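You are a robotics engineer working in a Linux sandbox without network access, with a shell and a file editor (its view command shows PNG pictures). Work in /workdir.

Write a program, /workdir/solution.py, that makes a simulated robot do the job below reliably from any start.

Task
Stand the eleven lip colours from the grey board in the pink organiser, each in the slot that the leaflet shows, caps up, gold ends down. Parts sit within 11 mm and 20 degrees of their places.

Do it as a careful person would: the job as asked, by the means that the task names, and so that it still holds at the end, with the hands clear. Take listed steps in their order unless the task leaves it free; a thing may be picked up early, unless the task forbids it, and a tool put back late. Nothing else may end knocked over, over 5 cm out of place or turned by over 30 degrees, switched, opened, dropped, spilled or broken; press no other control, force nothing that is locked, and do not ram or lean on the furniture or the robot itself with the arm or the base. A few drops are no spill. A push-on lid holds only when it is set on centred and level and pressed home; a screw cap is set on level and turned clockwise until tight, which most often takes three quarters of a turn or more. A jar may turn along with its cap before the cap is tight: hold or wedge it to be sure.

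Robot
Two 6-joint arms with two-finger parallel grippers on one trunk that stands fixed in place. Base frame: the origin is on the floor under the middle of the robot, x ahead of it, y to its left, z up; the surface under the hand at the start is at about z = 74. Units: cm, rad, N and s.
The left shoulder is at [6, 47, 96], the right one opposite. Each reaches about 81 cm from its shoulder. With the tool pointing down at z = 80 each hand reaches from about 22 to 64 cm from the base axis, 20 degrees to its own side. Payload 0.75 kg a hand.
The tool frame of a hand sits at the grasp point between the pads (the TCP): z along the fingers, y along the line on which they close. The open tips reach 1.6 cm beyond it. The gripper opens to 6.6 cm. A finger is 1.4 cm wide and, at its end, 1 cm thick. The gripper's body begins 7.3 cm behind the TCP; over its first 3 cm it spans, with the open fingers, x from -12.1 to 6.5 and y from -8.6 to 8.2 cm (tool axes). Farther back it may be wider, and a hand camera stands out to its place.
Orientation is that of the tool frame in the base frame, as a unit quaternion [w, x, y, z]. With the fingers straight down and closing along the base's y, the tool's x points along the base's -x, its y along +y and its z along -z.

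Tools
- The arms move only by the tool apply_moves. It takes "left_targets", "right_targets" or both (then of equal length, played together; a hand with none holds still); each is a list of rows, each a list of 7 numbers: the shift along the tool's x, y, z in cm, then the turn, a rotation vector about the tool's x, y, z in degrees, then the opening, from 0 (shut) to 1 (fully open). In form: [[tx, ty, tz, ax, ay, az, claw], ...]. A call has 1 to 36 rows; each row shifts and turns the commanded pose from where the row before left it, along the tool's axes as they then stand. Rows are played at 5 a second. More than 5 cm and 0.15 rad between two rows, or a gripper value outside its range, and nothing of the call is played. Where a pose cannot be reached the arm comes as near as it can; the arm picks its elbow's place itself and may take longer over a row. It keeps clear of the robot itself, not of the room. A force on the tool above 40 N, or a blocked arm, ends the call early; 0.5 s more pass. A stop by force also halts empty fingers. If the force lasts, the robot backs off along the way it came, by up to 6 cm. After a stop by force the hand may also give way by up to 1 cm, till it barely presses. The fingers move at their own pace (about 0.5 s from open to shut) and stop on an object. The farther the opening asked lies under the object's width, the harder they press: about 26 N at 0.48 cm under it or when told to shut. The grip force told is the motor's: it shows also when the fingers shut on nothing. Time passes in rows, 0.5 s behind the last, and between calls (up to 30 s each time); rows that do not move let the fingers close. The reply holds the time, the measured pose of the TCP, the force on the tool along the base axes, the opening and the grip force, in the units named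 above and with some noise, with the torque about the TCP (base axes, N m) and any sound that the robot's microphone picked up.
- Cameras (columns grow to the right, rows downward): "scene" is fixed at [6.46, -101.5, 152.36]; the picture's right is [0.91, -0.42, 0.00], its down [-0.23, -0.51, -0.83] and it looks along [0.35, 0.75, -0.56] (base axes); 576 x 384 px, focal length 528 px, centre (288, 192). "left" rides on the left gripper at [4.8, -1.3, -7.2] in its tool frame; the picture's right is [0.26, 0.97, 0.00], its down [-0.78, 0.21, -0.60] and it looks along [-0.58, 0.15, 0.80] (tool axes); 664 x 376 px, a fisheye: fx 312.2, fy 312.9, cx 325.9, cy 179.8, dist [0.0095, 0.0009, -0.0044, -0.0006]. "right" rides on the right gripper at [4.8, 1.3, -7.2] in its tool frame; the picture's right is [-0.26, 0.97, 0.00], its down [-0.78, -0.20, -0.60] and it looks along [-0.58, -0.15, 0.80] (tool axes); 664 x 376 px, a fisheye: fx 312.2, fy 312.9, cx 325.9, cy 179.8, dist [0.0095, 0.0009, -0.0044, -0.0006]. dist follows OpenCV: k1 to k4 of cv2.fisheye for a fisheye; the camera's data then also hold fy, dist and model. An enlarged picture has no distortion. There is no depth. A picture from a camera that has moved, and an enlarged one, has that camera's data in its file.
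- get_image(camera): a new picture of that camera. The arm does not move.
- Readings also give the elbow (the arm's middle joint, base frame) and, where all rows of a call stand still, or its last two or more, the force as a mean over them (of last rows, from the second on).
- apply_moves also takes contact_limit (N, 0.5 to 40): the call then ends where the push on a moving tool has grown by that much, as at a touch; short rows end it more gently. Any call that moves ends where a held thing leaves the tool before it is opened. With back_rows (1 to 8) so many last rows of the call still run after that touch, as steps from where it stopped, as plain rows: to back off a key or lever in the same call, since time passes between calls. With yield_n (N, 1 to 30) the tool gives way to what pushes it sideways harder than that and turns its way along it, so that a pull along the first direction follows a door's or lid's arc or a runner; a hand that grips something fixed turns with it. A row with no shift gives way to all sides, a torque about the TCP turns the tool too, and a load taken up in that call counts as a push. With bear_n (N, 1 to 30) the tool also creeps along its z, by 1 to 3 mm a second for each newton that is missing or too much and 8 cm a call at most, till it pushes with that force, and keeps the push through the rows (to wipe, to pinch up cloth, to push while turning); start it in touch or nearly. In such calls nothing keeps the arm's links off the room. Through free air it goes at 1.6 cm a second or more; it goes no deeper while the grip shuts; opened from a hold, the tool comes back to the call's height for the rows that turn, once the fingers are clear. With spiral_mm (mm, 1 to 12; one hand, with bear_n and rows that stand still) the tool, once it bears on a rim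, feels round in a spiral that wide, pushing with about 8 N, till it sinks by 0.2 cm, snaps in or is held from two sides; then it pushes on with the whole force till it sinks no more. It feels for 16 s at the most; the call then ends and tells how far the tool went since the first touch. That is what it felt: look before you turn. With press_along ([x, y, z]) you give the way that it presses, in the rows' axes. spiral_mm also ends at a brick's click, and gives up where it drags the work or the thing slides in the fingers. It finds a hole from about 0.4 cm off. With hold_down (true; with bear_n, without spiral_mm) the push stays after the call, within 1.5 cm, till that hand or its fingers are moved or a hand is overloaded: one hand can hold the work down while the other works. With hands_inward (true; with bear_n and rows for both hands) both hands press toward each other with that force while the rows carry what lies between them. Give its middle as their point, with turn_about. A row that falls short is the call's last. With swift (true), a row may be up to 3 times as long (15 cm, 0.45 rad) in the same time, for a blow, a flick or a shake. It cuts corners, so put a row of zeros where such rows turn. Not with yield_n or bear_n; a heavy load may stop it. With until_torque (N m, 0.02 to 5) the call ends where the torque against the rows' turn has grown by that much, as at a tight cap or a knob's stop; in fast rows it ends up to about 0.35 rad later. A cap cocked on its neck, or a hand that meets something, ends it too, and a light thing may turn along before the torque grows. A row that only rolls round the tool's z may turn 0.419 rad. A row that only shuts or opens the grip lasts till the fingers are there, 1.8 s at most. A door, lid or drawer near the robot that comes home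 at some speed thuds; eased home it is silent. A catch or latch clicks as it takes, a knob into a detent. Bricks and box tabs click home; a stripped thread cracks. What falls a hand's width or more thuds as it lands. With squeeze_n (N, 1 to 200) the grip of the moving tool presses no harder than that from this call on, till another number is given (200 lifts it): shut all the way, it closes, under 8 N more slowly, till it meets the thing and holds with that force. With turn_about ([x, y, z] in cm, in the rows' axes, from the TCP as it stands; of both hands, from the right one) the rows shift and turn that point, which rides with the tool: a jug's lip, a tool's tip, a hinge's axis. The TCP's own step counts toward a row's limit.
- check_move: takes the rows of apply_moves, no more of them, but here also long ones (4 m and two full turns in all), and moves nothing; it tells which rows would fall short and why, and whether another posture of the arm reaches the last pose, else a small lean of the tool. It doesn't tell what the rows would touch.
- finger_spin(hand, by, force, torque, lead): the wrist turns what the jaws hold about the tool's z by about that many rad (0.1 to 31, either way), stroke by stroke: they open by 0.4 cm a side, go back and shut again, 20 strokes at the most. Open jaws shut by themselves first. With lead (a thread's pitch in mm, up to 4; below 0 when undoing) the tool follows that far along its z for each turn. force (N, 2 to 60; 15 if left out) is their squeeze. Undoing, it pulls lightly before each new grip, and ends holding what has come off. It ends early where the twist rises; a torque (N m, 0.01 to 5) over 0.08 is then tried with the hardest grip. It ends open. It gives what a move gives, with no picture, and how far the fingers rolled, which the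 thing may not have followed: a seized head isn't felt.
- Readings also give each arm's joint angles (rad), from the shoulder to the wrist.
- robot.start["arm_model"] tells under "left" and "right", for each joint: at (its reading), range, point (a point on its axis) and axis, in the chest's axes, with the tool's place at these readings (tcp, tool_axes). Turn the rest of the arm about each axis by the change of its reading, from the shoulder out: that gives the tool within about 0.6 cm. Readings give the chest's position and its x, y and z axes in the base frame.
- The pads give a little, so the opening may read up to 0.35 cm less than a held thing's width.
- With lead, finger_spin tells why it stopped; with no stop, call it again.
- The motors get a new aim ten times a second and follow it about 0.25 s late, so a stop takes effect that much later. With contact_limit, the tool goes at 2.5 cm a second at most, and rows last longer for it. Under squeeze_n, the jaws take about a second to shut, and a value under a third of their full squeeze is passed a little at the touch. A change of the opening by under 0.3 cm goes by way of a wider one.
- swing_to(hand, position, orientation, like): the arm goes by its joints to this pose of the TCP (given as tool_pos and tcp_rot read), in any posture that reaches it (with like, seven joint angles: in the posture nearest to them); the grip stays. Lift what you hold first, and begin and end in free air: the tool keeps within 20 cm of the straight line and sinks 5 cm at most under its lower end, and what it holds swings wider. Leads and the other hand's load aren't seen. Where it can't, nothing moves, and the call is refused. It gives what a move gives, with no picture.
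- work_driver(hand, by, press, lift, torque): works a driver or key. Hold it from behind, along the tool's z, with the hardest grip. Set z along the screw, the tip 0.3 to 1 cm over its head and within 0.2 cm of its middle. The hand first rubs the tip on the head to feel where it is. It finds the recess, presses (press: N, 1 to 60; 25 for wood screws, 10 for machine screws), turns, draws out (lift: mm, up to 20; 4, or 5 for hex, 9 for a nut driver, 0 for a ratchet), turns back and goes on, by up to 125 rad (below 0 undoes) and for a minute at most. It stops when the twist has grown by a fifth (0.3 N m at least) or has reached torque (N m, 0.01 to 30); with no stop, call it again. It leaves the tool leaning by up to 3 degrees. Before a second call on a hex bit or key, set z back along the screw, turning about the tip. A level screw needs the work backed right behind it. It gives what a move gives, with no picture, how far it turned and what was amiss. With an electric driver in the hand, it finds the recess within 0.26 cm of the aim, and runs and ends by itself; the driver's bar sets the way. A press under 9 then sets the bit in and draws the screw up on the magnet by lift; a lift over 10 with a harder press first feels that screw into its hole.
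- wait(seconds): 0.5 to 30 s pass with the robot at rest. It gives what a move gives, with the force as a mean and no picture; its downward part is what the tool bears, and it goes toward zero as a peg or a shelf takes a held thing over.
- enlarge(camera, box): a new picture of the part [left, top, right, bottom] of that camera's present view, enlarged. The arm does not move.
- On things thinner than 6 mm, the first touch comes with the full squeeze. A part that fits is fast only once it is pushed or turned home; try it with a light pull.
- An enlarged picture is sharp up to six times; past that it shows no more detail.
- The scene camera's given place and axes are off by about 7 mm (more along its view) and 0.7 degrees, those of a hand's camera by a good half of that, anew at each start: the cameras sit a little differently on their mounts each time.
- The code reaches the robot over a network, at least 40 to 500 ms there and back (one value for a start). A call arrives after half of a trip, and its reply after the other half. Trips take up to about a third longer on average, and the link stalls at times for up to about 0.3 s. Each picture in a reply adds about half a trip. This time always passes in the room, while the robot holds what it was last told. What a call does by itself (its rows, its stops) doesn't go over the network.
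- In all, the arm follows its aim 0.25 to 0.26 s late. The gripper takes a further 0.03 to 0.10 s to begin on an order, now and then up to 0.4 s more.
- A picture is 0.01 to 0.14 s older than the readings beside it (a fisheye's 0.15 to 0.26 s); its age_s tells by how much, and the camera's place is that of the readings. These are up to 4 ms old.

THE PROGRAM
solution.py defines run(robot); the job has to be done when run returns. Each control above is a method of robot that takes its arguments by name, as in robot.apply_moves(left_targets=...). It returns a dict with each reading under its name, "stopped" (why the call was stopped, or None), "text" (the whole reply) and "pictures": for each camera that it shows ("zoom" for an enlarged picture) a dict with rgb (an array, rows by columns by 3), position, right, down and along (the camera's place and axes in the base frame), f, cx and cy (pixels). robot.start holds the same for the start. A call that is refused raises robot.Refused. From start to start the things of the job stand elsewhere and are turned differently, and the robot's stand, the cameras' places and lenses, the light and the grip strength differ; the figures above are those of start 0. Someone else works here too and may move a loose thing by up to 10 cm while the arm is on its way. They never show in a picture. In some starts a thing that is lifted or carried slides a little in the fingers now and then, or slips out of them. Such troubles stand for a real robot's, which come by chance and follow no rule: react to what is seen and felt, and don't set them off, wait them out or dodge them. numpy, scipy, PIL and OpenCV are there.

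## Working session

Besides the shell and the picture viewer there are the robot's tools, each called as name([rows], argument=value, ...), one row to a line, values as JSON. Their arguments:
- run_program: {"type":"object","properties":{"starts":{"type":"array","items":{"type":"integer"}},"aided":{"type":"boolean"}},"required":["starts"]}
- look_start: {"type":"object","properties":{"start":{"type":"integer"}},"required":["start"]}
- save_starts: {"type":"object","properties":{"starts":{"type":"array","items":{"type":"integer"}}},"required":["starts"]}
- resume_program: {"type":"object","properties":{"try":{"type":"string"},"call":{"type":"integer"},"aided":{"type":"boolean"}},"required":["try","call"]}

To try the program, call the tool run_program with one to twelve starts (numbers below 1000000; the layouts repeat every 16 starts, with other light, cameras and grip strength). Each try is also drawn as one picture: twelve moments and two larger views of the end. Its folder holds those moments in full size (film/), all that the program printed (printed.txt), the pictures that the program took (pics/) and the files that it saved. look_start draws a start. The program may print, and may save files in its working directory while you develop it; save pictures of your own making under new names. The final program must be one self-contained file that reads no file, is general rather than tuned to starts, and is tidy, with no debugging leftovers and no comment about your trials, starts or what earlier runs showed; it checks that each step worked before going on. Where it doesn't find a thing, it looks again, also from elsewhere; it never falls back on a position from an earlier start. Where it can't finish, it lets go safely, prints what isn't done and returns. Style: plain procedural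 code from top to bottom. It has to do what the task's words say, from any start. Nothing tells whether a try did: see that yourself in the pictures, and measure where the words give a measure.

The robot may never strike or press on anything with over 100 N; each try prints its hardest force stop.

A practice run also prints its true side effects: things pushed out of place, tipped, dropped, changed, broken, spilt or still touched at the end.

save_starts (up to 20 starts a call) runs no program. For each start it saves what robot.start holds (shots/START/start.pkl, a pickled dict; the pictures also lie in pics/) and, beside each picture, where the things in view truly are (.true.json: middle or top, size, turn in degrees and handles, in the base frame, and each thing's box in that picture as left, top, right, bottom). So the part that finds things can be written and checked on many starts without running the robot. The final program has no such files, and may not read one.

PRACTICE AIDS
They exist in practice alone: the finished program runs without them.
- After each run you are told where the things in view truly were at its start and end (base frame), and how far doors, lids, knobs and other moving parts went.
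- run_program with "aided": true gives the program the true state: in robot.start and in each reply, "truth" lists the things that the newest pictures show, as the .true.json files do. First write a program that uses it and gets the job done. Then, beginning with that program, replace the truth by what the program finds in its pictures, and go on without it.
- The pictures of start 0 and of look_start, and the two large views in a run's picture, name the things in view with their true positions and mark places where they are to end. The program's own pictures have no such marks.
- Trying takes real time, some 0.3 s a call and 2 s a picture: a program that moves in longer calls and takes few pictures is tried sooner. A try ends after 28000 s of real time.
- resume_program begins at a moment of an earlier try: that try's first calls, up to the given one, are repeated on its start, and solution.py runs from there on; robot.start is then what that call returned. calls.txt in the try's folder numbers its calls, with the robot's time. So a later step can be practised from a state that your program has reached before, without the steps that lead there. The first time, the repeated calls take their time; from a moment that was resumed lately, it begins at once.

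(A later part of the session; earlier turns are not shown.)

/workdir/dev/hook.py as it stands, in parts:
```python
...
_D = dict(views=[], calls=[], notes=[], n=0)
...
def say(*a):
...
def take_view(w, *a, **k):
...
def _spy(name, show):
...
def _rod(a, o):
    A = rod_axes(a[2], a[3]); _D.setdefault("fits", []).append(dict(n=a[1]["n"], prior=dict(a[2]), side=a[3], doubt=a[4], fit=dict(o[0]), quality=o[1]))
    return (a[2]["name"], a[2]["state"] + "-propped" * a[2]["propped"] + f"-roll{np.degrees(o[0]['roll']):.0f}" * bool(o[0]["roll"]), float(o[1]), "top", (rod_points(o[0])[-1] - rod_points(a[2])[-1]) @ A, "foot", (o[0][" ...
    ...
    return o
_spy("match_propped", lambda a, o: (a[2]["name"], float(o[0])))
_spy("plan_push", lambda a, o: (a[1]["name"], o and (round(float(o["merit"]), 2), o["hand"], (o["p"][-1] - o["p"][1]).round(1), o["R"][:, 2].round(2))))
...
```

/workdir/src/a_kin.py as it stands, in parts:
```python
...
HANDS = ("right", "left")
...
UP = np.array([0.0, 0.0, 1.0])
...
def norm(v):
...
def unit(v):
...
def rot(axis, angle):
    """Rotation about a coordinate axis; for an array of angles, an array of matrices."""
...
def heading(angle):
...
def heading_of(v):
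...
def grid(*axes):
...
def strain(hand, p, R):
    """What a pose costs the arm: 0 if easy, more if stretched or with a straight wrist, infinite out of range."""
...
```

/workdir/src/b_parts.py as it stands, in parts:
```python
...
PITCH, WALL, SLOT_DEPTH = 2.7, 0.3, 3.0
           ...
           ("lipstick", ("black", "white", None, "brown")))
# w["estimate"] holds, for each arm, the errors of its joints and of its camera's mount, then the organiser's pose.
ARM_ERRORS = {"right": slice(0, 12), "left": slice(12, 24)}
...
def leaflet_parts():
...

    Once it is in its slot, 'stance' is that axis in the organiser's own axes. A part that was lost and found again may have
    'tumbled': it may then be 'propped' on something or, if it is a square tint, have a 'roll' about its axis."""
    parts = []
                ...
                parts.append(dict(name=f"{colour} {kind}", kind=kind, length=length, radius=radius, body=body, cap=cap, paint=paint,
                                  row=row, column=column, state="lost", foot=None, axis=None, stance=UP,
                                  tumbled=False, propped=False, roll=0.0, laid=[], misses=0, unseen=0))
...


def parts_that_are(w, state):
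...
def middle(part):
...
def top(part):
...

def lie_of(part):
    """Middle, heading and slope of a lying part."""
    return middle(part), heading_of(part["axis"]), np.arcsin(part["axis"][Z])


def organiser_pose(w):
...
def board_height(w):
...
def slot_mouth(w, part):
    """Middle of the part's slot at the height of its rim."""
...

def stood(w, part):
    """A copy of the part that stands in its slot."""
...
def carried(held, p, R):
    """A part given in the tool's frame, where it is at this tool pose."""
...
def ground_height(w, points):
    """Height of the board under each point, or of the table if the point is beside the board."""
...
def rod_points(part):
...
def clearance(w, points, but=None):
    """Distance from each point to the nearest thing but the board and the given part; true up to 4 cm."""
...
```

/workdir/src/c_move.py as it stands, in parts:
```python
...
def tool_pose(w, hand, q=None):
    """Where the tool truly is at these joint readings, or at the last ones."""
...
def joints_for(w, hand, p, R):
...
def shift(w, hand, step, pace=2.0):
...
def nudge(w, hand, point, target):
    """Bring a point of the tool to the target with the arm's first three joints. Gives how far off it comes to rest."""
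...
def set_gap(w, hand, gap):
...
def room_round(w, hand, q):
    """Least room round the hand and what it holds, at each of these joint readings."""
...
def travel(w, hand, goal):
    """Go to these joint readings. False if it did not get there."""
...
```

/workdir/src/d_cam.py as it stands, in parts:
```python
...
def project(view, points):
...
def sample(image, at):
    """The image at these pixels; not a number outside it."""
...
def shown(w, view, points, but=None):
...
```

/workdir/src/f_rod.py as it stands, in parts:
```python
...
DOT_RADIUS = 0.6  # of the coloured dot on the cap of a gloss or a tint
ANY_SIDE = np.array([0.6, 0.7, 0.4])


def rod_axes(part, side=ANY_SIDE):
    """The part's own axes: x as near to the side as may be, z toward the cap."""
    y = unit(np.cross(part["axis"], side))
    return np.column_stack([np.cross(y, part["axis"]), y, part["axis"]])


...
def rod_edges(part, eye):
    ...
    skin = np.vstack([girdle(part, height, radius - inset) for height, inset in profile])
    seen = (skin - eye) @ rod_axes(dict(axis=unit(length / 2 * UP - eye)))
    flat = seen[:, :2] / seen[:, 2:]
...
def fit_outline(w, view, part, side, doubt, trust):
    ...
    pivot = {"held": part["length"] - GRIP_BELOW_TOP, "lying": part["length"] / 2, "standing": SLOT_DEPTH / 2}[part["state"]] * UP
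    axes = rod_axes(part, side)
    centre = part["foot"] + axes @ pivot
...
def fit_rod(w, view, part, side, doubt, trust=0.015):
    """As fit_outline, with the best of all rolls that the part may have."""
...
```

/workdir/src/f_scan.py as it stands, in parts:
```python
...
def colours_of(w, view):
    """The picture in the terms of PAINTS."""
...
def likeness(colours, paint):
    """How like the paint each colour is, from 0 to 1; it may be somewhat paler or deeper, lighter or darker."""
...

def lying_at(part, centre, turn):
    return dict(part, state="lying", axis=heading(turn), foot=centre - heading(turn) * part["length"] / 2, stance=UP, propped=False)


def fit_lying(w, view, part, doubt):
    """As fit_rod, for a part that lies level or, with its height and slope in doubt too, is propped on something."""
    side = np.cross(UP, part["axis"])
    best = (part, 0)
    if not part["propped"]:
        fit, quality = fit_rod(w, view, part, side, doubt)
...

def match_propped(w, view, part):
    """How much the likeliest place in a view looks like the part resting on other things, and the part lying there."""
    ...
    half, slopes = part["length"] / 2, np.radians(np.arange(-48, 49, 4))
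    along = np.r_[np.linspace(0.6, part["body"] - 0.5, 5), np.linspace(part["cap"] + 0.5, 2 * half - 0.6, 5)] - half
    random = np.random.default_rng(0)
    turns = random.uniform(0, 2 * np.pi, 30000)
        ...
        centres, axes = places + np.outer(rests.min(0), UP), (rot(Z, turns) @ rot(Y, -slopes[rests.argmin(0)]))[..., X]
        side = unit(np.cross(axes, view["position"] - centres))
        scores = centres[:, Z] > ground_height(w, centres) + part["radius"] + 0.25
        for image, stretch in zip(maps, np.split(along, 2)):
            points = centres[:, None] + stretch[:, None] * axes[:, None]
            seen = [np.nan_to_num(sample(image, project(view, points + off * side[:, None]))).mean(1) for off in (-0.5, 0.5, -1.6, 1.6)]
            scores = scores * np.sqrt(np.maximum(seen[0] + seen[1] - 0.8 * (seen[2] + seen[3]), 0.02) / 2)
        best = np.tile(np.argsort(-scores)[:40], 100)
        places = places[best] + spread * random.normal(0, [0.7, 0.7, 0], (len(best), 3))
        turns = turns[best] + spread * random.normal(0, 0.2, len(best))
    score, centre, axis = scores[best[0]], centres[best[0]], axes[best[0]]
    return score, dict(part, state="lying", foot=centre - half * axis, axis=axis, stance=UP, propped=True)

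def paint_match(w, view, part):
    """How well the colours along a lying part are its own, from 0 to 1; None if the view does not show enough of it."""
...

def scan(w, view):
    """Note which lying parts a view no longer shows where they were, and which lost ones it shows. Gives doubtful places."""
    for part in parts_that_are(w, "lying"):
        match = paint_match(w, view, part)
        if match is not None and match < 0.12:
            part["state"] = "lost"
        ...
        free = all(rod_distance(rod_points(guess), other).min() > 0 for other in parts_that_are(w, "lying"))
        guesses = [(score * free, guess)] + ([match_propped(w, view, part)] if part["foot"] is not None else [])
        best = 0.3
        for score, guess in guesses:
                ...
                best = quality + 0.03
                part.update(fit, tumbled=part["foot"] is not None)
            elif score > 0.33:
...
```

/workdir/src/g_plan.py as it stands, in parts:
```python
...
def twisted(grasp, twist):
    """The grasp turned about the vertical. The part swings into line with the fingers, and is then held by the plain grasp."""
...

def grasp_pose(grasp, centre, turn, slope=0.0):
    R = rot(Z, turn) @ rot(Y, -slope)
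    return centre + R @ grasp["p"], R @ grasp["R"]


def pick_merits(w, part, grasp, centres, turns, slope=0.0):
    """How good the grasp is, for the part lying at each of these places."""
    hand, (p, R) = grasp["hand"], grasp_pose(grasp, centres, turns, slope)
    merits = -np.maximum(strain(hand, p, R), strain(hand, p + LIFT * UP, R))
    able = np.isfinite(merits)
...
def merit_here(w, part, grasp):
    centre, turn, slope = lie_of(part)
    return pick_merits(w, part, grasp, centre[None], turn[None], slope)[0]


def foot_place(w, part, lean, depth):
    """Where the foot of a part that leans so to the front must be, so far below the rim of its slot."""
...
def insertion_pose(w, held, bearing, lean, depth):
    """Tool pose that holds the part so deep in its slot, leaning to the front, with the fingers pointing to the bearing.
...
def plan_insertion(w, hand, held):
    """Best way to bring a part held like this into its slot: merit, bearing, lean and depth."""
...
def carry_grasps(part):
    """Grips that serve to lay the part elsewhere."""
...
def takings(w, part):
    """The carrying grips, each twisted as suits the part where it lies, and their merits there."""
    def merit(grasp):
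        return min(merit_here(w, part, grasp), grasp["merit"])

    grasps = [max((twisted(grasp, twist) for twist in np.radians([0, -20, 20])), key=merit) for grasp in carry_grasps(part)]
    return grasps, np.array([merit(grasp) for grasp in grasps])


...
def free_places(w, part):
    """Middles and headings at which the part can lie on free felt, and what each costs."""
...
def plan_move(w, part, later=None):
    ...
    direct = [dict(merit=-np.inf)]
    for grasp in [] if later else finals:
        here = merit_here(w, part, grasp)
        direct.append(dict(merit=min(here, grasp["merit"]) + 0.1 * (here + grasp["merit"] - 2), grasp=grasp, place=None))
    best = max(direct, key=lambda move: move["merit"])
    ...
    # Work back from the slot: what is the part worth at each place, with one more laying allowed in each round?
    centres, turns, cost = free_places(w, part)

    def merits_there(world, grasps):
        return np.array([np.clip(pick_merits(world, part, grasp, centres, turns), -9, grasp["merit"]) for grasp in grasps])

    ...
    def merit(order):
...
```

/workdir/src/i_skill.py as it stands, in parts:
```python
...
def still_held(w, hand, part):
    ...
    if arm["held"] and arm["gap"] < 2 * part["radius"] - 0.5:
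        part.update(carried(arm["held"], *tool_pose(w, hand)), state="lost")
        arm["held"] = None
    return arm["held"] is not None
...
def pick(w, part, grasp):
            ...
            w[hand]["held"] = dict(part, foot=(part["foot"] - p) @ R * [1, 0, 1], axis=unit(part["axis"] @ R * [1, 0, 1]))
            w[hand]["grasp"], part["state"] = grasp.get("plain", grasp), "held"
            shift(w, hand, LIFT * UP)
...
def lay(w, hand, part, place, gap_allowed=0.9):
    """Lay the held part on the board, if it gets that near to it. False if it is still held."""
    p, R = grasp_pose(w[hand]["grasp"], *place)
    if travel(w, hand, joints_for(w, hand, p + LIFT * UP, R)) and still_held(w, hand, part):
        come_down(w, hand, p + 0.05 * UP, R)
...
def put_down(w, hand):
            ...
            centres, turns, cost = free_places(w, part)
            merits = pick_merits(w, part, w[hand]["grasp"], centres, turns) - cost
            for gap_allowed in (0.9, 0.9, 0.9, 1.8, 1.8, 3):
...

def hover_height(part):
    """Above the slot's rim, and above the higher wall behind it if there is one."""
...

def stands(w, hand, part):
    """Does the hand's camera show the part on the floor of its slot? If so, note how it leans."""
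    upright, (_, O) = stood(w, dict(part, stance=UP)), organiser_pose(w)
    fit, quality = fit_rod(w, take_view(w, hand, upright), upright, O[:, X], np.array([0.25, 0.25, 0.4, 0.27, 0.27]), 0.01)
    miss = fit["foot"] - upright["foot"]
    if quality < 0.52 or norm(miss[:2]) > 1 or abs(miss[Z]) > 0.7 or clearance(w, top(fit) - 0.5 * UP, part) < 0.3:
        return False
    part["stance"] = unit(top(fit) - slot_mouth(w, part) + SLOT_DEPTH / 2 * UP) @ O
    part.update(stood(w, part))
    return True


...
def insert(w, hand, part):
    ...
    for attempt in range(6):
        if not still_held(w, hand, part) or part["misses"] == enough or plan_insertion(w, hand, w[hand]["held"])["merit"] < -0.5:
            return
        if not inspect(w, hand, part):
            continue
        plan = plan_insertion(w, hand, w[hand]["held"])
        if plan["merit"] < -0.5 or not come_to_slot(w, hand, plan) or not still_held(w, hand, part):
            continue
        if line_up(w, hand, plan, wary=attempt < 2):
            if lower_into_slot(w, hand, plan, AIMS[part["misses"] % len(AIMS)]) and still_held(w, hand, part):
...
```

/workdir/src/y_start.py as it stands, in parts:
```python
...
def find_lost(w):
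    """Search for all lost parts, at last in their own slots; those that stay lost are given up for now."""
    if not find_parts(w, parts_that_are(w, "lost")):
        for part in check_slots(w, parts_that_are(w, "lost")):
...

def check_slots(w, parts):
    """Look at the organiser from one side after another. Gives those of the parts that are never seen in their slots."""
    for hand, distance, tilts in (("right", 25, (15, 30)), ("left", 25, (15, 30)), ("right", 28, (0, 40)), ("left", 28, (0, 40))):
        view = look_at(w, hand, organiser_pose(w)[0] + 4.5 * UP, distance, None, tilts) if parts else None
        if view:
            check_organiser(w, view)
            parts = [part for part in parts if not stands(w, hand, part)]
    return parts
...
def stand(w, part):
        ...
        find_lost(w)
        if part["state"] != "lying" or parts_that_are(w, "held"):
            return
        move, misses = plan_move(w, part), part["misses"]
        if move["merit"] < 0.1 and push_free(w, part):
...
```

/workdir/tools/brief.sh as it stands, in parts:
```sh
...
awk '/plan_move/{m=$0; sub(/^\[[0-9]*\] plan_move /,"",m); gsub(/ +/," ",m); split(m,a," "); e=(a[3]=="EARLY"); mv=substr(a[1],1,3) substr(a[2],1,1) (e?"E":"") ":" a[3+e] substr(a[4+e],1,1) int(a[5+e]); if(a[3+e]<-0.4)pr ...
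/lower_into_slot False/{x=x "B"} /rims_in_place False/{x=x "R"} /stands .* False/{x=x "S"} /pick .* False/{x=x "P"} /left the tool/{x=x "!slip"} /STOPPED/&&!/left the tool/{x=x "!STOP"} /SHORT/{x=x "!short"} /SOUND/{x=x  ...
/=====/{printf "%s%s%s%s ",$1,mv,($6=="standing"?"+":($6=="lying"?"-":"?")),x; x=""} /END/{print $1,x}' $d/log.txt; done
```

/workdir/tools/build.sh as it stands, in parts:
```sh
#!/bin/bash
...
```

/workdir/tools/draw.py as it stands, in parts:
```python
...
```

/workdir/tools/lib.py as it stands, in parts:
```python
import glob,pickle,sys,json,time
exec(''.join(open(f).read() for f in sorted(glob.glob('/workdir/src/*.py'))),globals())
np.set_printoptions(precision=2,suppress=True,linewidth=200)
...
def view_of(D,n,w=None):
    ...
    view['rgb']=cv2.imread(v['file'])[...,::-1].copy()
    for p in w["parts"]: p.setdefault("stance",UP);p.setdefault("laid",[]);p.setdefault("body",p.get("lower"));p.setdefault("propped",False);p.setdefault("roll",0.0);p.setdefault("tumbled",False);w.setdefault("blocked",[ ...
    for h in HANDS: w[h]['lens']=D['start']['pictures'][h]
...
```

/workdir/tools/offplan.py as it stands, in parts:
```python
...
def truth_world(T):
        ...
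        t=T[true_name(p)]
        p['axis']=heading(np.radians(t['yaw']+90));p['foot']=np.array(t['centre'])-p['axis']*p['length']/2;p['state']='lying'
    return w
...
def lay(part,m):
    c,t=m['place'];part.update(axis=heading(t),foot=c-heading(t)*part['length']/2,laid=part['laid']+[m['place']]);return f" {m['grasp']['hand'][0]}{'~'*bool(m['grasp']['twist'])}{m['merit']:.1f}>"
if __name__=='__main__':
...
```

```bash
cd /workdir && cp -r src old/src_021 && cat > tools/sub.py <<'E'
def sub(p,a,b):
    p='/workdir/src/'+p+'.py' if '/' not in p else p
    s=open(p).read(); assert s.count(a)==1,(p,s.count(a),a); open(p,'w').write(s.replace(a,b))
E
python - <<'E'
import sys;sys.path.insert(0,'tools')
from sub import sub
# ---- parts
sub('b_parts','''    Once it is in its slot, 'stance' is that axis in the organiser's own axes. A part that was lost and found again may have
    'tumbled': it may then be 'propped' on something or, if it is a square tint, have a 'roll' about its axis."""''',
'''    While it lies, 'side' points across it; once it is in its slot, 'stance' is its axis in the organiser's own axes.
    A part that was lost and found again may have 'tumbled': it may then be 'propped' on something, on its foot or in a
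    wrong slot and, if it is a square tint, have a 'roll' about its axis."""''')
sub('b_parts','foot=None, axis=None, stance=UP,','foot=None, axis=None, side=None, stance=UP,')
sub('b_parts','''def lie_of(part):
    """Middle, heading and slope of a lying part."""
    return middle(part), heading_of(part["axis"]), np.arcsin(part["axis"][Z])
''','''def rod_axes(axis, side):
    """Axes with z along the given one and x as near to the side as may be."""
    y = unit(np.cross(axis, side))
    return np.column_stack([np.cross(y, axis), y, axis])


def lie_of(part):
    """Middle of a lying part, and axes with x toward its cap and y to its side."""
    return middle(part), np.roll(rod_axes(part["axis"], part["side"]), 1, 1)


def lying_at(part, centre, turn):
    return dict(propped_at(part, centre, heading(turn)), propped=False)


def propped_at(part, centre, axis):
    side = np.cross(UP, axis) if axis[Z] < UPRIGHT else ANY_SIDE
    return dict(part, state="lying", foot=centre - axis * part["length"] / 2, axis=axis, side=side, stance=UP, propped=True)
''')
sub('b_parts','''# w["estimate"] holds''','''UPRIGHT = 0.85  # the least height of a part's axis at which it counts as being on its foot
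ANY_SIDE = np.array([0.6, 0.7, 0.4])
# w["estimate"] holds''')
sub('b_parts','''def stood(w, part):''','''def slot_is_free(w, part):
    return clearance(w, slot_mouth(w, part) + UP, part) > 0.4


def stood(w, part):''')
sub('f_rod','''ANY_SIDE = np.array([0.6, 0.7, 0.4])


def rod_axes(part, side=ANY_SIDE):
    """The part's own axes: x as near to the side as may be, z toward the cap."""
    y = unit(np.cross(part["axis"], side))
    return np.column_stack([np.cross(y, part["axis"]), y, part["axis"]])
''','')
sub('f_rod','rod_axes(dict(axis=unit(length / 2 * UP - eye)))','rod_axes(unit(length / 2 * UP - eye), ANY_SIDE)')
sub('f_rod','axes = rod_axes(part, side)','axes = rod_axes(part["axis"], side)')
# ---- scan
sub('f_scan','''def lying_at(part, centre, turn):
    return dict(part, state="lying", axis=heading(turn), foot=centre - heading(turn) * part["length"] / 2, stance=UP, propped=False)


''','')
sub('f_scan','''    side = np.cross(UP, part["axis"])
    best = (part, 0)
''','''    side, best = part["side"], (part, 0)
''')
sub('f_scan','''def match_propped(w, view, part):''','''def paint_scores(view, maps, part, centres, axes):
    """How much a view, given as its likeness to the part's two paints, looks like the part at each of these poses."""
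    side, scores = unit(np.cross(axes, view["position"] - centres)), 1
    for image, (start, end) in zip(maps, ((0.6, part["body"] - 0.5), (part["cap"] + 0.5, part["length"] - 0.6))):
        points = centres[:, None] + (np.linspace(start, end, 5)[:, None] - part["length"] / 2) * axes[..., None, :]
        seen = [np.nan_to_num(sample(image, project(view, points + off * side[:, None]))).mean(1) for off in (-0.5, 0.5, -1.6, 1.6)]
        scores = scores * np.sqrt(np.maximum(seen[0] + seen[1] - 0.8 * (seen[2] + seen[3]), 0.02) / 2)
    return scores


def match_upright(w, view, part):
    """How much the likeliest place in a view looks like the part on its foot, and the part there."""
    centres = view["position"] + grid(*[np.arange(-30, 30, 0.4)] * 2, [0])
    centres[:, Z] = ground_height(w, centres) + part["length"] / 2
    scores = paint_scores(view, [likeness(colours_of(w, view), paint) for paint in part["paint"]], part, centres, UP)
    return scores.max(), propped_at(part, centres[scores.argmax()], UP)


def match_propped(w, view, part):''')
sub('f_scan','''    along = np.r_[np.linspace(0.6, part["body"] - 0.5, 5), np.linspace(part["cap"] + 0.5, 2 * half - 0.6, 5)] - half
''','''    along = np.linspace(0.6 - half, half - 0.6, 10)
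''')
sub('f_scan','''        side = unit(np.cross(axes, view["position"] - centres))
        scores = centres[:, Z] > ground_height(w, centres) + part["radius"] + 0.25
        for image, stretch in zip(maps, np.split(along, 2)):
            points = centres[:, None] + stretch[:, None] * axes[:, None]
            seen = [np.nan_to_num(sample(image, project(view, points + off * side[:, None]))).mean(1) for off in (-0.5, 0.5, -1.6, 1.6)]
            scores = scores * np.sqrt(np.maximum(seen[0] + seen[1] - 0.8 * (seen[2] + seen[3]), 0.02) / 2)
''','''        scores = paint_scores(view, maps, part, centres, axes) * (centres[:, Z] > ground_height(w, centres) + part["radius"] + 0.25)
''')
sub('f_scan','''    score, centre, axis = scores[best[0]], centres[best[0]], axes[best[0]]
    return score, dict(part, state="lying", foot=centre - half * axis, axis=axis, stance=UP, propped=True)''','''    return scores[best[0]], propped_at(part, centres[best[0]], axes[best[0]])''')
sub('f_scan','''        guesses = [(score * free, guess)] + ([match_propped(w, view, part)] if part["foot"] is not None else [])
''','''        tumbled = part["foot"] is not None
        guesses = [(score * free, guess)] + [match(w, view, part) for match in (match_propped, match_upright) if tumbled]
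''')
sub('f_scan','''part.update(fit, tumbled=part["foot"] is not None)''','''part.update(fit, tumbled=tumbled)''')
sub('f_scan','''def scan(w, view):''','''def top_match(w, view, part):
    """How well the colour on top of the part's cap is its own, from 0 to 1."""
    points = top(part) + grid(*[np.linspace(-0.35, 0.35, 5)] * 2, [0])
    return likeness(sample(colours_of(w, view), project(view, points[:, None])), part["paint"][part["kind"] == "lipstick"]).mean()


def scan(w, view):''')
sub('f_scan','''        match = paint_match(w, view, part)
        if match is not None and match < 0.12:''','''        alike = paint_match(w, view, part)
        if alike is not None and alike < 0.12:''')
# ---- plan
sub('g_plan','''def grasp_pose(grasp, centre, turn, slope=0.0):
    R = rot(Z, turn) @ rot(Y, -slope)
    return centre + R @ grasp["p"], R @ grasp["R"]


def pick_merits(w, part, grasp, centres, turns, slope=0.0):
    """How good the grasp is, for the part lying at each of these places."""
    hand, (p, R) = grasp["hand"], grasp_pose(grasp, centres, turns, slope)
''','''def rolled(grasp, roll):
    """The grasp turned about the axis of a part that is on its foot, and opened no wider than its neighbours allow."""
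    return dict(grasp, p=rot(X, roll) @ grasp["p"], R=rot(X, roll) @ grasp["R"], gap=2 * grasp["held"]["radius"] + 0.9, plain=grasp)


def grasp_pose(grasp, centre, axes):
    return centre + axes @ grasp["p"], axes @ grasp["R"]


def pick_merits(w, part, grasp, centres, axes):
    """How good the grasp is, for the part lying at each of these places."""
    hand, (p, R) = grasp["hand"], grasp_pose(grasp, centres, axes)
''')
sub('g_plan','''    centre, turn, slope = lie_of(part)
    return pick_merits(w, part, grasp, centre[None], turn[None], slope)[0]
''','''    centre, axes = lie_of(part)
    return pick_merits(w, part, grasp, centre[None], axes[None])[0]


def suited(w, part, grasp, twists):
    """The grasp, twisted by one of these angles or rolled, as it best suits the part where it lies; and its merit there."""
    if part["axis"][Z] < UPRIGHT:
        ways = [twisted(grasp, twist) for twist in np.radians(twists)]
    else:
        ways = [rolled(grasp, roll) for roll in np.radians(np.arange(0, 360, 15))]
    merits = np.array([merit_here(w, part, way) for way in ways])
    best = np.argmax(np.minimum(merits, [way["merit"] for way in ways]) + 0.001 * merits)
    return ways[best], merits[best]
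''')
sub('g_plan','''    def merit(grasp):
        return min(merit_here(w, part, grasp), grasp["merit"])

    grasps = [max((twisted(grasp, twist) for twist in np.radians([0, -20, 20])), key=merit) for grasp in carry_grasps(part)]
    return grasps, np.array([merit(grasp) for grasp in grasps])
''','''    grasps, merits = zip(*[suited(w, part, grasp, [0, -20, 20]) for grasp in carry_grasps(part)])
    return grasps, np.minimum(merits, [grasp["merit"] for grasp in grasps])
''')
sub('g_plan','"""The carrying grips, each twisted as suits the part where it lies, and their merits there."""','"""The carrying grips, each as it suits the part where it lies, and their merits there."""')
sub('g_plan','''    for grasp in [] if later else finals:
        here = merit_here(w, part, grasp)
''','''    for grasp, here in [] if later else [suited(w, part, grasp, [0]) for grasp in finals]:
''')
sub('g_plan','pick_merits(world, part, grasp, centres, turns)','pick_merits(world, part, grasp, centres, axes)')
sub('g_plan','''    centres, turns, cost = free_places(w, part)

    def merits_there''','''    centres, turns, cost = free_places(w, part)
    axes = rot(Z, turns)

    def merits_there''')
# ---- skills
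sub('i_skill','''        part.update(carried(arm["held"], *tool_pose(w, hand)), state="lost")
''','''        last = carried(arm["held"], *tool_pose(w, hand))
        part.update(state="lost", foot=last["foot"], axis=last["axis"])
''')
sub('i_skill','grasp.get("plain", grasp), "held"','grasp["plain"], "held"')
sub('i_skill','''    p, R = grasp_pose(w[hand]["grasp"], *place)
''','''    p, R = grasp_pose(w[hand]["grasp"], *lie_of(lying_at(part, *place)))
''')
sub('i_skill','pick_merits(w, part, w[hand]["grasp"], centres, turns)','pick_merits(w, part, w[hand]["grasp"], centres, rot(Z, turns))')
sub('i_skill','''def hover_height(part):''','''def holds_well(w, hand, part):
    """Is the part held about as it was taken? Swung toward the line of the fingers, it sits loosely and hides its foot."""
    return still_held(w, hand, part) and np.arccos(-w[hand]["held"]["axis"][Z]) > max(w[hand]["grasp"]["slant"] - 0.2, 0.7)


def hover_height(part):''')
sub('i_skill','''def stands(w, hand, part):
    """Does the hand's camera show the part on the floor of its slot? If so, note how it leans."""
    upright, (_, O) = stood(w, dict(part, stance=UP)), organiser_pose(w)
    fit, quality = fit_rod(w, take_view(w, hand, upright), upright, O[:, X], np.array([0.25, 0.25, 0.4, 0.27, 0.27]), 0.01)
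    miss = fit["foot"] - upright["foot"]
    if quality < 0.52 or norm(miss[:2]) > 1 or abs(miss[Z]) > 0.7 or clearance(w, top(fit) - 0.5 * UP, part) < 0.3:
        return False
    part["stance"] = unit(top(fit) - slot_mouth(w, part) + SLOT_DEPTH / 2 * UP) @ O
    part.update(stood(w, part))
    return True
''','''def fit_standing(w, hand, part):
    """The part as the hand's camera shows it on the floor of its slot, and how plainly; 0 if it does not."""
    upright, (_, O) = stood(w, dict(part, stance=UP)), organiser_pose(w)
    view = take_view(w, hand, upright)
    fit, quality = fit_rod(w, view, upright, O[:, X], np.array([0.25, 0.25, 0.4, 0.27, 0.27]), 0.01)
    miss = fit["foot"] - upright["foot"]
    placed_well = norm(miss[:2]) < 1 and abs(miss[Z]) < 0.7 and clearance(w, top(fit) - 0.5 * UP, part) > 0.3
    if quality < 0.52 or not placed_well or (part["state"] == "lost" and top_match(w, view, fit) < 0.3):
        return part, 0
    return stood(w, dict(part, stance=unit(top(fit) - slot_mouth(w, part) + SLOT_DEPTH / 2 * UP) @ O)), quality


def stands(w, hand, part):
    """Does the hand's camera show the part in its slot? If so, note how it leans."""
    fit, quality = fit_standing(w, hand, part)
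    part.update(fit)
    return quality > 0


def landed_in_slot(w, hand, part):
    """Does the hand's camera show a lost part in any free slot? In a wrong one it counts as propped there."""
    trials = [dict(part, row=row, column=column, tumbled=True) for row, column in grid(range(3), range(4))]
    fits = [fit_standing(w, hand, trial) for trial in trials if slot_is_free(w, trial)]
    fit, quality = max(fits, key=lambda fit: fit[1], default=(part, 0))
    if quality > 0:
        at_home = (fit["row"], fit["column"]) == (part["row"], part["column"])
        part.update(fit if at_home else propped_at(part, middle(fit), fit["axis"]), tumbled=True)
    return quality > 0
''')
sub('i_skill','''        if not still_held(w, hand, part) or part["misses"] == enough or plan_insertion(w, hand, w[hand]["held"])["merit"] < -0.5:
            return
        if not inspect(w, hand, part):
            continue
''','''        if not holds_well(w, hand, part) or part["misses"] == enough or plan_insertion(w, hand, w[hand]["held"])["merit"] < -0.5:
            return
        if not inspect(w, hand, part) or not holds_well(w, hand, part):
            continue
''')
sub('i_skill','''        if line_up(w, hand, plan, wary=attempt < 2):''','''        if line_up(w, hand, plan, wary=attempt < 2) and holds_well(w, hand, part):''')
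sub('y_start','''    """Search for all lost parts, at last in their own slots; those that stay lost are given up for now."""
''','''    """Search for all lost parts, on the board and in the slots; those that stay lost are given up for now."""
    check_slots(w, [part for part in parts_that_are(w, "lost") if part["foot"] is not None and part["axis"][Z] > UPRIGHT], 1)
''')
sub('y_start','''def check_slots(w, parts):
    """Look at the organiser from one side after another. Gives those of the parts that are never seen in their slots."""
    for hand, distance, tilts in (("right", 25, (15, 30)), ("left", 25, (15, 30)), ("right", 28, (0, 40)), ("left", 28, (0, 40))):
''','''def check_slots(w, parts, looks=4):
    """Look at the organiser from one side after another. Gives those of the parts that are never seen in it."""
    for hand, (distance, tilts) in zip((2 * HANDS)[:looks], 2 * [(25, (15, 30))] + 2 * [(28, (0, 40))]):
''')
sub('y_start','''            parts = [part for part in parts if not stands(w, hand, part)]''','''            parts = [part for part in parts if not (landed_in_slot if part["state"] == "lost" else stands)(w, hand, part)]''')
sub('y_start','''        if part["state"] != "lying" or parts_that_are(w, "held"):
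            return
''','''        if part["state"] != "lying" or parts_that_are(w, "held") or part["misses"] >= len(AIMS) or not slot_is_free(w, part):
            return
''')
sub('/workdir/dev/hook.py','rod_axes(a[2], a[3])','rod_axes(a[2]["axis"], a[3])')
sub('/workdir/dev/hook.py','''_spy("match_propped"''','''_spy("match_upright", lambda a, o: (a[2]["name"], float(o[0]), o[1]["foot"]))
_spy("landed_in_slot", lambda a, o: (a[2]["name"], o, a[2]["state"]))
_spy("top_match", lambda a, o: (float(o),))
_hw = holds_well
def holds_well(w, hand, part):
    o = _hw(w, hand, part)
    if not o and w[hand]["held"]: say("SWUNG", np.degrees([np.arccos(-w[hand]["held"]["axis"][2]), w[hand]["grasp"]["slant"]]))
    return o
_spy("match_propped"''')
sub('/workdir/tools/lib.py','p.setdefault("laid",[]);','p.setdefault("laid",[]);p.setdefault("side",None if p["axis"] is None else np.cross(UP,p["axis"]));')
sub('/workdir/tools/offplan.py',"part.update(axis=heading(t),foot=c-heading(t)*part['length']/2,laid","part.update(lying_at(part,c,t),laid")
sub('/workdir/tools/offplan.py',"p['state']='lying'","p['state']='lying';p['side']=np.cross(UP,p['axis'])")
sub('/workdir/tools/brief.sh','/rims_in_place False/','/SWUNG/{x=x "W"} /landed_in_slot .* True/{x=x "L"} /rims_in_place False/')
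E
grep -n "rod_axes" tools/*.py; python tools/unused.py; cat dev/t_drop3.py
```

```text
tools/draw.py:3:    R=rod_axes(part,side);m,_=rod_edges(part,(view['position']-part['foot'])@R);P=placed(m,part['foot'],R)
tools/heldeval.py:11:    A=rod_axes(prior,np.array([0,1.,0]));h=dict(fit,foot=(fit['foot']-p)@R,axis=fit['axis']@R)
unused top ['run']
grid UNDEFINED {'axes'}
longest line 137 0


# ================= development only: let go of the held part close to the organiser, to practise the recovery
import random as _rnd
_come0 = come_to_slot
def come_to_slot(w, hand, plan):
    held = w[hand]["held"]; seen = w.setdefault("dropped", set())
    _rnd.seed(int(w["estimate"][24] * 1e6) + _D["n"])
    if held["name"] in seen or False: return _come0(w, hand, plan)
    seen.add(held["name"])
    hover, R = insertion_pose(w, held, plan["bearing"], plan["lean"], -3)
    R = rot_vec(np.array([_rnd.gauss(0, .2), _rnd.gauss(0, .2), 0])) @ R
    p = hover + np.array([_rnd.uniform(-7, 7), _rnd.uniform(-7, 7), 0])
    while room_round(w, hand, joints_for(w, hand, p, R)[None])[0] < 0.7 and p[2] < 100: p = p + UP
    if not np.isfinite(strain(hand, p, R)) or not travel(w, hand, joints_for(w, hand, p, R)): return _come0(w, hand, plan)
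    set_gap(w, hand, 3.0); w["robot"].wait(seconds=1); set_gap(w, hand, 0)
    say("DROPPED at", tool_pose(w, hand)[0])
    still_held(w, hand, [q for q in w["parts"] if q["name"] == held["name"]][0])
    return False
def fill_organiser(w):
    for part in row_order(w, [part for part in w["parts"] if part["row"] == 1]):
        stand(w, part)
    tidy(w, parts_that_are(w, "standing"))
```

```bash
cd /workdir && sed -i 's/rod_axes(part,side)/rod_axes(part["axis"],side)/' tools/draw.py && cat > dev/t_wrong.py <<'E'


# ================= development only: let go of the held part over a wrong slot or on its foot, to practise the recovery
import random as _rnd
_come0 = come_to_slot
def come_to_slot(w, hand, plan):
    held = w[hand]["held"]; seen = w.setdefault("dropped", set())
    _rnd.seed(int(w["estimate"][24] * 1e6) + _D["n"])
    if held["name"] in seen: return _come0(w, hand, plan)
    seen.add(held["name"])
    luck = _rnd.random()
    if luck > 0.6: return _come0(w, hand, plan)
    if luck < 0.45:
        fakes = [dict(held, row=held["row"] + a, column=held["column"] + b) for a, b in ((-1, 0), (0, 1), (0, -1))]
        fakes = [f for f in fakes if f["row"] >= 0 and 0 <= f["column"] < 4 and slot_is_free(w, f)]
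        _rnd.shuffle(fakes)
        fakes = [(f, q) for f in fakes for q in [plan_insertion(w, hand, f)] if q["merit"] > 0]
        if not fakes: return _come0(w, hand, plan)
        fake, q = fakes[0]
        w[hand]["held"] = fake
        _come0(w, hand, q)
        target = foot_place(w, fake, q["lean"], -0.3)
        w[hand]["held"] = held
        where = (fake["row"], fake["column"])
    else:
        p, R = insertion_pose(w, held, plan["bearing"], 0, 0)
        foot = p + R @ held["foot"]
        for _ in range(60):
            target = organiser_pose(w)[0] + _rnd.uniform(8, 14) * heading(_rnd.uniform(0, 6.3)) + 0.05 * UP
            at = p + target - foot
            if np.isfinite(strain(hand, at, R)) and ground_height(w, target) == board_height(w) and room_round(w, hand, joints_for(w, hand, at + 2.5 * UP, R)[None])[0] > 1.3: break
        else: return _come0(w, hand, plan)
        travel(w, hand, joints_for(w, hand, at + 2.5 * UP, R))
        nudge(w, hand, held["foot"], target + UP)
        where = target
    for _ in range(2): nudge(w, hand, held["foot"], target)
    set_gap(w, hand, 2.8); w["robot"].wait(seconds=1); shift(w, hand, 4 * UP); set_gap(w, hand, 0)
    say("DROPPED at", where)
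    still_held(w, hand, [q for q in w["parts"] if q["name"] == held["name"]][0])
    return False
E
tools/build.sh dev dev/t_wrong.py
```

```text
1987 solution.py
```

run_program(starts=[138,133,128], aided=true)

```text
start 138: the program ran to its end; ended at 2501 s after 1072 calls; force stops 0; side effects: none; picture: runs/022_start138/film.png
truly, at the start (base frame, cm): pink stepped organiser middle [46.8, -9.8, 77.7], turned 87.0 degrees; red lip gloss middle [40.1, -26.9, 75.7], turned -95.0 degrees; yellow lip gloss middle [52.7, 15.0, 75.7], turned -82.0 degrees; purple lip gloss middle [39.2, 3.3, 75.7], turned 83.0 degrees; green lip gloss middle [53.2, -21.0, 75.7], turned 96.0 degrees; blue lip tint middle [52.7, -32.6, 75.7], turned -99.0 degrees; orange lip tint middle [38.7, 15.1, 75.7], turned -99.0 degrees; pink lip tint middle [53.2, 3.2, 75.7], turned -91.0 degrees; teal lip tint middle [38.8, -20.9, 75.7], turned -78.0 degrees; black lipstick middle [39.3, 9.1, 75.8], turned -84.0 degrees; white lipstick middle [38.5, -33.2, 75.8], turned 79.0 degrees; brown lipstick middle [52.5, 9.0, 75.8], turned 102.0 degrees; grey felt board middle [45.9, -8.9, 74.4], turned -89.0 degrees; white washing basket middle [57.5, 39.0, 78.5], turned 180.0 degrees; lilac t-shirt middle [59.8, 39.8, 78.8]
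truly, at the end (base frame, cm): pink stepped organiser middle [46.9, -9.7, 77.7], turned 87.0 degrees; red lip gloss middle [43.9, -13.7, 82.9], turned 78.0 degrees; yellow lip gloss middle [44.1, -11.1, 82.9], turned 79.0 degrees; purple lip gloss middle [44.0, -8.4, 82.9], turned 27.0 degrees; green lip gloss middle [44.5, -5.5, 82.9], turned -38.0 degrees; blue lip tint middle [46.4, -13.6, 80.8], turned 2.0 degrees; orange lip tint middle [46.7, -11.0, 80.8], turned 5.0 degrees; pink lip tint middle [46.8, -8.4, 80.8], turned -174.0 degrees; teal lip tint middle [47.0, -5.6, 80.8], turned 177.0 degrees; black lipstick middle [49.2, -13.8, 78.9], turned 24.0 degrees; white lipstick middle [49.3, -11.2, 78.9], turned 22.0 degrees; brown lipstick middle [40.1, -1.8, 78.5], turned -172.0 degrees
Not in the organiser: brown lipstick

start 133: the program ran to its end; ended at 3146 s after 1317 calls; force stops 0; side effects: none; picture: runs/022_start133/film.png
truly, at the start (base frame, cm): pink stepped organiser middle [41.9, -1.2, 77.7], turned 32.0 degrees; red lip gloss middle [48.1, -20.2, 75.7], turned -94.0 degrees; yellow lip gloss middle [59.5, 22.1, 75.7], turned -81.0 degrees; purple lip gloss middle [46.4, 10.0, 75.7], turned 84.0 degrees; green lip gloss middle [61.1, -13.9, 75.7], turned 97.0 degrees; blue lip tint middle [60.9, -25.5, 75.7], turned -98.0 degrees; orange lip tint middle [45.5, 21.8, 75.7], turned -98.0 degrees; pink lip tint middle [60.4, 10.3, 75.7], turned -90.0 degrees; teal lip tint middle [46.7, -14.2, 75.7], turned -77.0 degrees; black lipstick middle [46.4, 15.8, 75.8], turned -83.0 degrees; white lipstick middle [46.8, -26.5, 75.8], turned 80.0 degrees; brown lipstick middle [59.6, 16.1, 75.8], turned 103.0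 degrees; lilac t-shirt middle [64.7, 44.8, 78.8]; white washing basket middle [62.5, 44.0, 78.5], turned -180.0 degrees; grey felt board middle [53.4, -2.0, 74.4], turned -88.0 degrees
truly, at the end (base frame, cm): pink stepped organiser middle [41.8, -1.2, 77.7], turned 31.0 degrees; red lip gloss middle [37.1, -0.9, 82.9], turned -58.0 degrees; yellow lip gloss middle [39.2, 0.4, 82.9], turned -7.0 degrees; purple lip gloss middle [41.5, 1.7, 82.9], turned 44.0 degrees; green lip gloss middle [44.1, 3.2, 82.9], turned -169.0 degrees; blue lip tint middle [38.4, -3.2, 80.8], turned 32.0 degrees; orange lip tint middle [40.5, -2.0, 80.8], turned 30.0 degrees; pink lip tint middle [42.8, -0.5, 80.8], turned 122.0 degrees; teal lip tint middle [45.1, 1.1, 80.8], turned 34.0 degrees; black lipstick middle [39.8, -5.6, 78.9], turned 40.0 degrees; white lipstick middle [42.0, -4.3, 78.9], turned 75.0 degrees; brown lipstick middle [46.7, -1.4, 78.9], turned 24.0 degrees
All eleven lip colours stand in their slots.

start 128: the program ran to its end; ended at 1327 s after 618 calls; force stops 0; side effects: none; picture: runs/022_start128/film.png
truly, at the start (base frame, cm): pink stepped organiser middle [53.5, -7.5, 77.7], turned -164.0 degrees; red lip gloss middle [36.8, -26.1, 75.7], turned -98.0 degrees; yellow lip gloss middle [51.0, 15.3, 75.7], turned -85.0 degrees; purple lip gloss middle [37.1, 4.1, 75.7], turned 80.0 degrees; green lip gloss middle [50.2, -20.7, 75.7], turned 93.0 degrees; blue lip tint middle [49.3, -32.3, 75.7], turned -102.0 degrees; orange lip tint middle [37.0, 15.9, 75.7], turned -102.0 degrees; pink lip tint middle [51.1, 3.5, 75.7], turned -94.0 degrees; teal lip tint middle [35.8, -20.1, 75.7], turned -81.0 degrees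; black lipstick middle [37.4, 9.9, 75.8], turned -87.0 degrees; white lipstick middle [35.0, -32.4, 75.8], turned 76.0 degrees; brown lipstick middle [50.6, 9.3, 75.8], turned 99.0 degrees; grey felt board middle [43.3, -8.3, 74.4], turned -92.0 degrees; lilac t-shirt middle [54.8, 39.8, 78.8]; white washing basket middle [52.5, 39.0, 78.5], turned 180.0 degrees
truly, at the end (base frame, cm): pink stepped organiser middle [52.8, -7.2, 77.7], turned -165.0 degrees; red lip gloss middle [57.4, -8.8, 82.9], turned -97.0 degrees; yellow lip gloss middle [55.0, -9.5, 82.9], turned -106.0 degrees; purple lip gloss middle [52.5, -10.0, 82.9], turned -113.0 degrees; green lip gloss middle [49.8, -11.0, 82.9], turned -127.0 degrees; blue lip tint middle [56.6, -6.2, 80.8], turned -163.0 degrees; orange lip tint middle [54.1, -6.5, 80.8], turned -165.0 degrees; pink lip tint middle [51.6, -7.6, 80.8], turned -166.0 degrees; teal lip tint middle [49.1, -8.3, 80.8], turned -74.0 degrees; black lipstick middle [56.1, -3.6, 78.9], turned -165.0 degrees; white lipstick middle [53.5, -4.3, 78.9], turned -62.0 degrees; brown lipstick middle [48.3, -5.6, 78.9], turned -148.0 degrees; white washing basket middle [52.5, 39.0, 78.5], turned 180.0 degrees; lilac t-shirt middle [54.8, 39.8, 78.8]; folded lilac t-shirt middle [46.9, -58.4, 76.9], turned -89.0 degrees; folded lilac t-shirt middle [48.6, -57.9, 74.9], turned -91.0 degrees
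All eleven lip colours stand in their slots.
```

```bash
cd /workdir; tools/brief.sh 022 | cut -c1-1500; python tools/orgmoves.py 022; for d in runs/022*; do echo $d; grep "DROPPED\|landed_in_slot" $d/log.txt | cut -c1-70 | tr '\n' ';' | sed 's/landed_in_slot//g; s/[0-9.]*s;/;/g'; echo; done
```

```text
== 022_start128: All eleven lip colours stand in their slots. 
[71]redg:0.97r55?DC [111]redg:0.97r55+L/ [128]yelg:0.81l60- [148]yelg:0.97r55?DC [187]yelg:0.97r55+L/ [206]purg:0.97r55?DC [243]purg:0.97r55+L/ [262]greg:0.94r65?DC [296]greg:0.97r55+L/ [310]blut:0.76r90- [334]blut:0.88l65+ [362]orat:0.49l55+ [377]pint:0.67l105- [404]pint:0.77l55+ [408]teat:0.73r55?P [427]teat:0.66r90-//// [454]teat:0.74r55+ [458]blal:0.8l55-P [482]blal:0.75l65+ [503]whil:0.74r55?DC [537]whil:0.87l45+L/ [558]brol:0.98l55?DC [578]brol:-0.17l105-L/ [603]brol:0.98l55+ [618] 
== 022_start133: All eleven lip colours stand in their slots. 
[74]greg:0.98r55?DC [224]purg:0.95l55?/////////////DC [330]purg:0.99r55+//////L/ [345]yelg:0.75l60- [353]yelg:0.97r55?P [371]yelg:0.7l60-// [392]yelg:0.97r55?DC [476]yelg:0.97r55+//////////// [502]redg:0.92r75+ [516]teat:0.8r90- [535]teat:0.88r55?DC [571]teat:0.88r55+L/ [586]pint:0.62l60- [595]pint:0.7r45?P [622]pint:0.67r55?!slip//DC [700]pint:0.54r65+///////////////////// [715]orat:0.37l90- [729]orat:0.52l105- [754]orat:0.66r45+ [771]blut:0.63r90- [791]blut:0.71r65?DC [900]brol:0.63l105-///////////// [914]brol:0.74l60- [939]brol:0.94r45+ [958]whil:0.99r55?DC [990]whil:0.99r55+L/ [1005]blal:0.81l90- [1024]blal:0.89l65?DC [1161]greg:0.78r75-///////////////////// [1184]greg:0.92r45+ [1194]blut:0.72r65?!slip [1223]blut:0.72r65+ [1226]blal:0.75r55-/P [1234]blal:0.55l45?/P [1260]blal:0.63l75-//// [1263]blal:0.74l45-P [1277]blal:0.7l60- [1302]blal:0.91r45+ [1317] 
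== 022_start138: Not in the organiser: brown lipstick 
[72]greg:0.95r65?DC [220]purg:0.97r55+///////// [236]yelg:0.79l120- [256]yelg:0.93r65?DC [294]yelg:0.97r55+L/ [315]redg:0.97r55?DC [447]redg:0.97r55+///////L/ [451]pintE:0.25l75?P [470]teat:0.83r90-// [474]teat:0.95l55?P [501]teat:0.94l65+ [508]pint:0.35l75?P [529]pint:0.33l105-// [537]pint:0.54l55?P [563]pint:0.51l55+// [579]orat:0.37l60- [604]orat:0.46r55+ [624]blut:0.68r75?DC [658]blut:0.74r55+L/ [679]brol:0.17l55?!slip!sndDC [797]whil:0.74r55+///// [812]blal:0.67l90- [839]blal:0.74r55+ [947]greg:0.83l60-//// [971]greg:0.94l65+ [1072] ///////
022_start128 [93-94][-0.2 -0.2 -1. ] [517-518][-0.3  0.3  0. ] [518-519][-0.2  0.2  0. ] F [(9, 196), (10, 368), (11, 523)]
022_start133 F [(26, 352), (28, 1233), (28, 1232)]
022_start138 F [(16, 68), (16, 677), (16, 675)]
runs/022_start128
[71] DROPPED at (1, 0);[86]  red gloss True lying ;[148] DROPPED at (1, 1);[162]  yellow gloss True lying ;[206] DROPPED at (2, 3);[219]  purple gloss True lying ;[262] DROPPED at (1, 3);[274]  green gloss True lying ;[503] DROPPED at (0, 2);[509]  white lipstick True lying ;[558] DROPPED at (0, 2);[563]  brown lipstick True lying ;
runs/022_start133
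[74] DROPPED at [47.03 -8.24 74.78];[89]  green gloss False lost ;[160]  green gloss False lost ;[175]  green gloss False lost ;[190]  green gloss False lost ;[205]  green gloss False lost ;[224] DROPPED at (2, 3);[239]  purple gloss False lost ;[304]  purple gloss True lying ;[392] DROPPED at [49.33  1.82 74.78];[406]  yellow gloss False lost ;[535] DROPPED at (0, 3);[547]  teal tint True lying ;[622] DROPPED at [49.09 -8.45 74.78];[633]  pink tint False lost ;[791] DROPPED at [ 44.95 -13.12  74.77];[800]  blue tint False lost ;[859]  blue tint False lost ;[868]  blue tint False lost ;[877]  blue tint False lost ;[886]  blue tint False lost ;[958] DROPPED at (0, 0);[966]  white lipstick True lying ;[1024] DROPPED at [41.33 11.56 74.77];[1032]  black lipstick False lost ;[1093]  black lipstick False lost ;[1100]  black lipstick False lost ;[1107]  black lipstick False lost ;[1114]  black lipstick False lost ;[1131]  green gloss False lost ;[1135]  blue tint False lost ;[1139]  black lipstick False lost ;[1240]  black lipstick False lost ;
runs/022_start138
[72] DROPPED at [46.79  3.35 74.8 ];[87]  green gloss False lost ;[151]  green gloss False lost ;[166]  green gloss False lost ;[181]  green gloss False lost ;[196]  green gloss False lost ;[256] DROPPED at (1, 1);[270]  yellow gloss True lying ;[315] DROPPED at (1, 0);[328]  red gloss False lost ;[397]  red gloss False lost ;[410]  red gloss False lost ;[423]  red gloss True lying ;[624] DROPPED at (0, 0);[633]  blue tint True lying ;[679] DROPPED at [39.91 -1.   74.81];[688]  brown lipstick False lost ;[746]  brown lipstick False lost ;[754]  brown lipstick False lost ;[762]  brown lipstick False lost ;[770]  brown lipstick False lost ;[856]  green gloss False lost ;[859]  brown lipstick False lost ;[915]  brown lipstick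 False lost ;[921]  brown lipstick False lost ;[927]  brown lipstick False lost ;[933]  brown lipstick False lost ;[988]  brown lipstick False lost ;[1043]  brown lipstick False lost ;[1048]  brown lipstick False lost ;[1053]  brown lipstick False lost ;[1058]  brown lipstick False lost ;
```

```bash
cd /workdir; cat > tools/upeval.py <<'E'
import sys;sys.path.insert(0,'/workdir/tools')
from lib import *
# upright parts on the board: what the matchers give in the wide views
for run,name,a,b in (('022_start138','green gloss',88,148),('022_start138','brown lipstick',689,742),('022_start133','blue tint',801,856),('022_start133','black lipstick',1033,1090)):
    D=load('/workdir/runs/'+run);out=[]
    for v in D['views']:
        if a<=v['n']<=b and not v['zoom']:
            w,view=view_of(D,v['n']);p=[q for q in w['parts'] if q['name']==name][0]
            t=[x['truth'][true_name(p)] for x in D['views'] if x['n']<=b][-1];c=np.array(t['centre'])
            true=propped_at(p,c,UP)
            if shown(w,view,rod_points(true),p).mean()<0.7: continue
            s,g=match_upright(w,view,p);fit,q=fit_lying(w,view,g,np.array([0.5,0.1,0.7,0.01,0.3]))
            pm=paint_match(w,view,fit)
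            out.append(f"{v['n']}:ang{np.degrees(np.arccos(unit(view['position']-c)[2])):.0f} s{s:.2f} e{norm(middle(g)-c):.1f} q{q:.2f} e{norm(middle(fit)-c):.1f} pm{pm if pm is None else round(float(pm),2)} top{top_match(w,view,fit):.1f}")
    print(run,name,c,'\n  '.join(['']+out))
E
python tools/upeval.py
```

```text
022_start138 green gloss [46.6  3.1 80.1] 
  90:ang2 s0.20 e28.1 q0.00 e28.1 pmNone top0.0
  96:ang35 s0.21 e1.2 q0.65 e0.5 pmNone top0.9
  98:ang27 s0.19 e0.8 q0.57 e0.7 pmNone top1.0
  108:ang22 s0.28 e31.7 q0.00 e31.7 pm0.2 top0.0
  112:ang5 s0.62 e1.3 q0.82 e0.9 pmNone top1.0
  126:ang52 s0.27 e0.3 q0.00 e0.3 pmNone top0.0
022_start138 brown lipstick [40.1 -1.8 78.5] 
  692:ang4 s0.18 e30.3 q0.00 e30.3 pm0.3 top0.7
  698:ang18 s0.17 e10.1 q0.00 e10.1 pmNone top0.0
  700:ang33 s0.22 e0.6 q0.71 e0.3 pmNone top0.8
  712:ang18 s0.32 e34.8 q0.00 e34.8 pm0.09 top0.0
  714:ang26 s0.35 e0.6 q0.63 e0.5 pmNone top0.9
  722:ang42 s0.20 e0.6 q0.76 e0.3 pm0.03 top0.8
  726:ang50 s0.41 e0.1 q0.71 e0.2 pm0.39 top0.8
  741:ang35 s0.31 e0.6 q0.67 e0.5 pmNone top0.0
022_start133 blue tint [ 45.4 -12.8  79.2] 
  802:ang0 s0.09 e1.2 q0.71 e0.7 pmNone top0.2
  804:ang24 s0.19 e3.5 q0.54 e3.1 pmNone top0.0
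  806:ang10 s0.36 e1.3 q0.75 e0.7 pmNone top0.8
  808:ang26 s0.50 e0.5 q0.68 e0.4 pmNone top0.8
  815:ang39 s0.20 e7.9 q0.00 e7.9 pm0.09 top0.0
  817:ang21 s0.28 e0.9 q0.67 e0.3 pmNone top0.9
  820:ang40 s0.31 e0.1 q0.68 e0.4 pm0.27 top0.4
  825:ang18 s0.24 e1.5 q0.67 e0.7 pmNone top0.9
  827:ang20 s0.28 e0.3 q0.57 e0.4 pmNone top0.9
  834:ang44 s0.49 e1.1 q0.67 e0.4 pm0.31 top1.0
  841:ang56 s0.19 e0.6 q0.65 e0.6 pm0.59 top0.2
  844:ang56 s0.32 e0.2 q0.73 e0.3 pm0.21 top0.9
  853:ang25 s0.36 e0.5 q0.61 e0.4 pmNone top0.9
022_start133 black lipstick [41.5 11.4 78.5] 
  1036:ang1 s0.31 e7.6 q0.65 e8.5 pmNone top0.8
  1046:ang18 s0.21 e35.2 q0.00 e35.2 pmNone top0.0
  1057:ang34 s0.55 e0.9 q0.76 e1.3 pmNone top0.0
  1060:ang39 s0.18 e26.5 q0.00 e26.5 pmNone top0.8
  1062:ang13 s0.19 e24.7 q0.00 e24.7 pm0.34 top0.5
```

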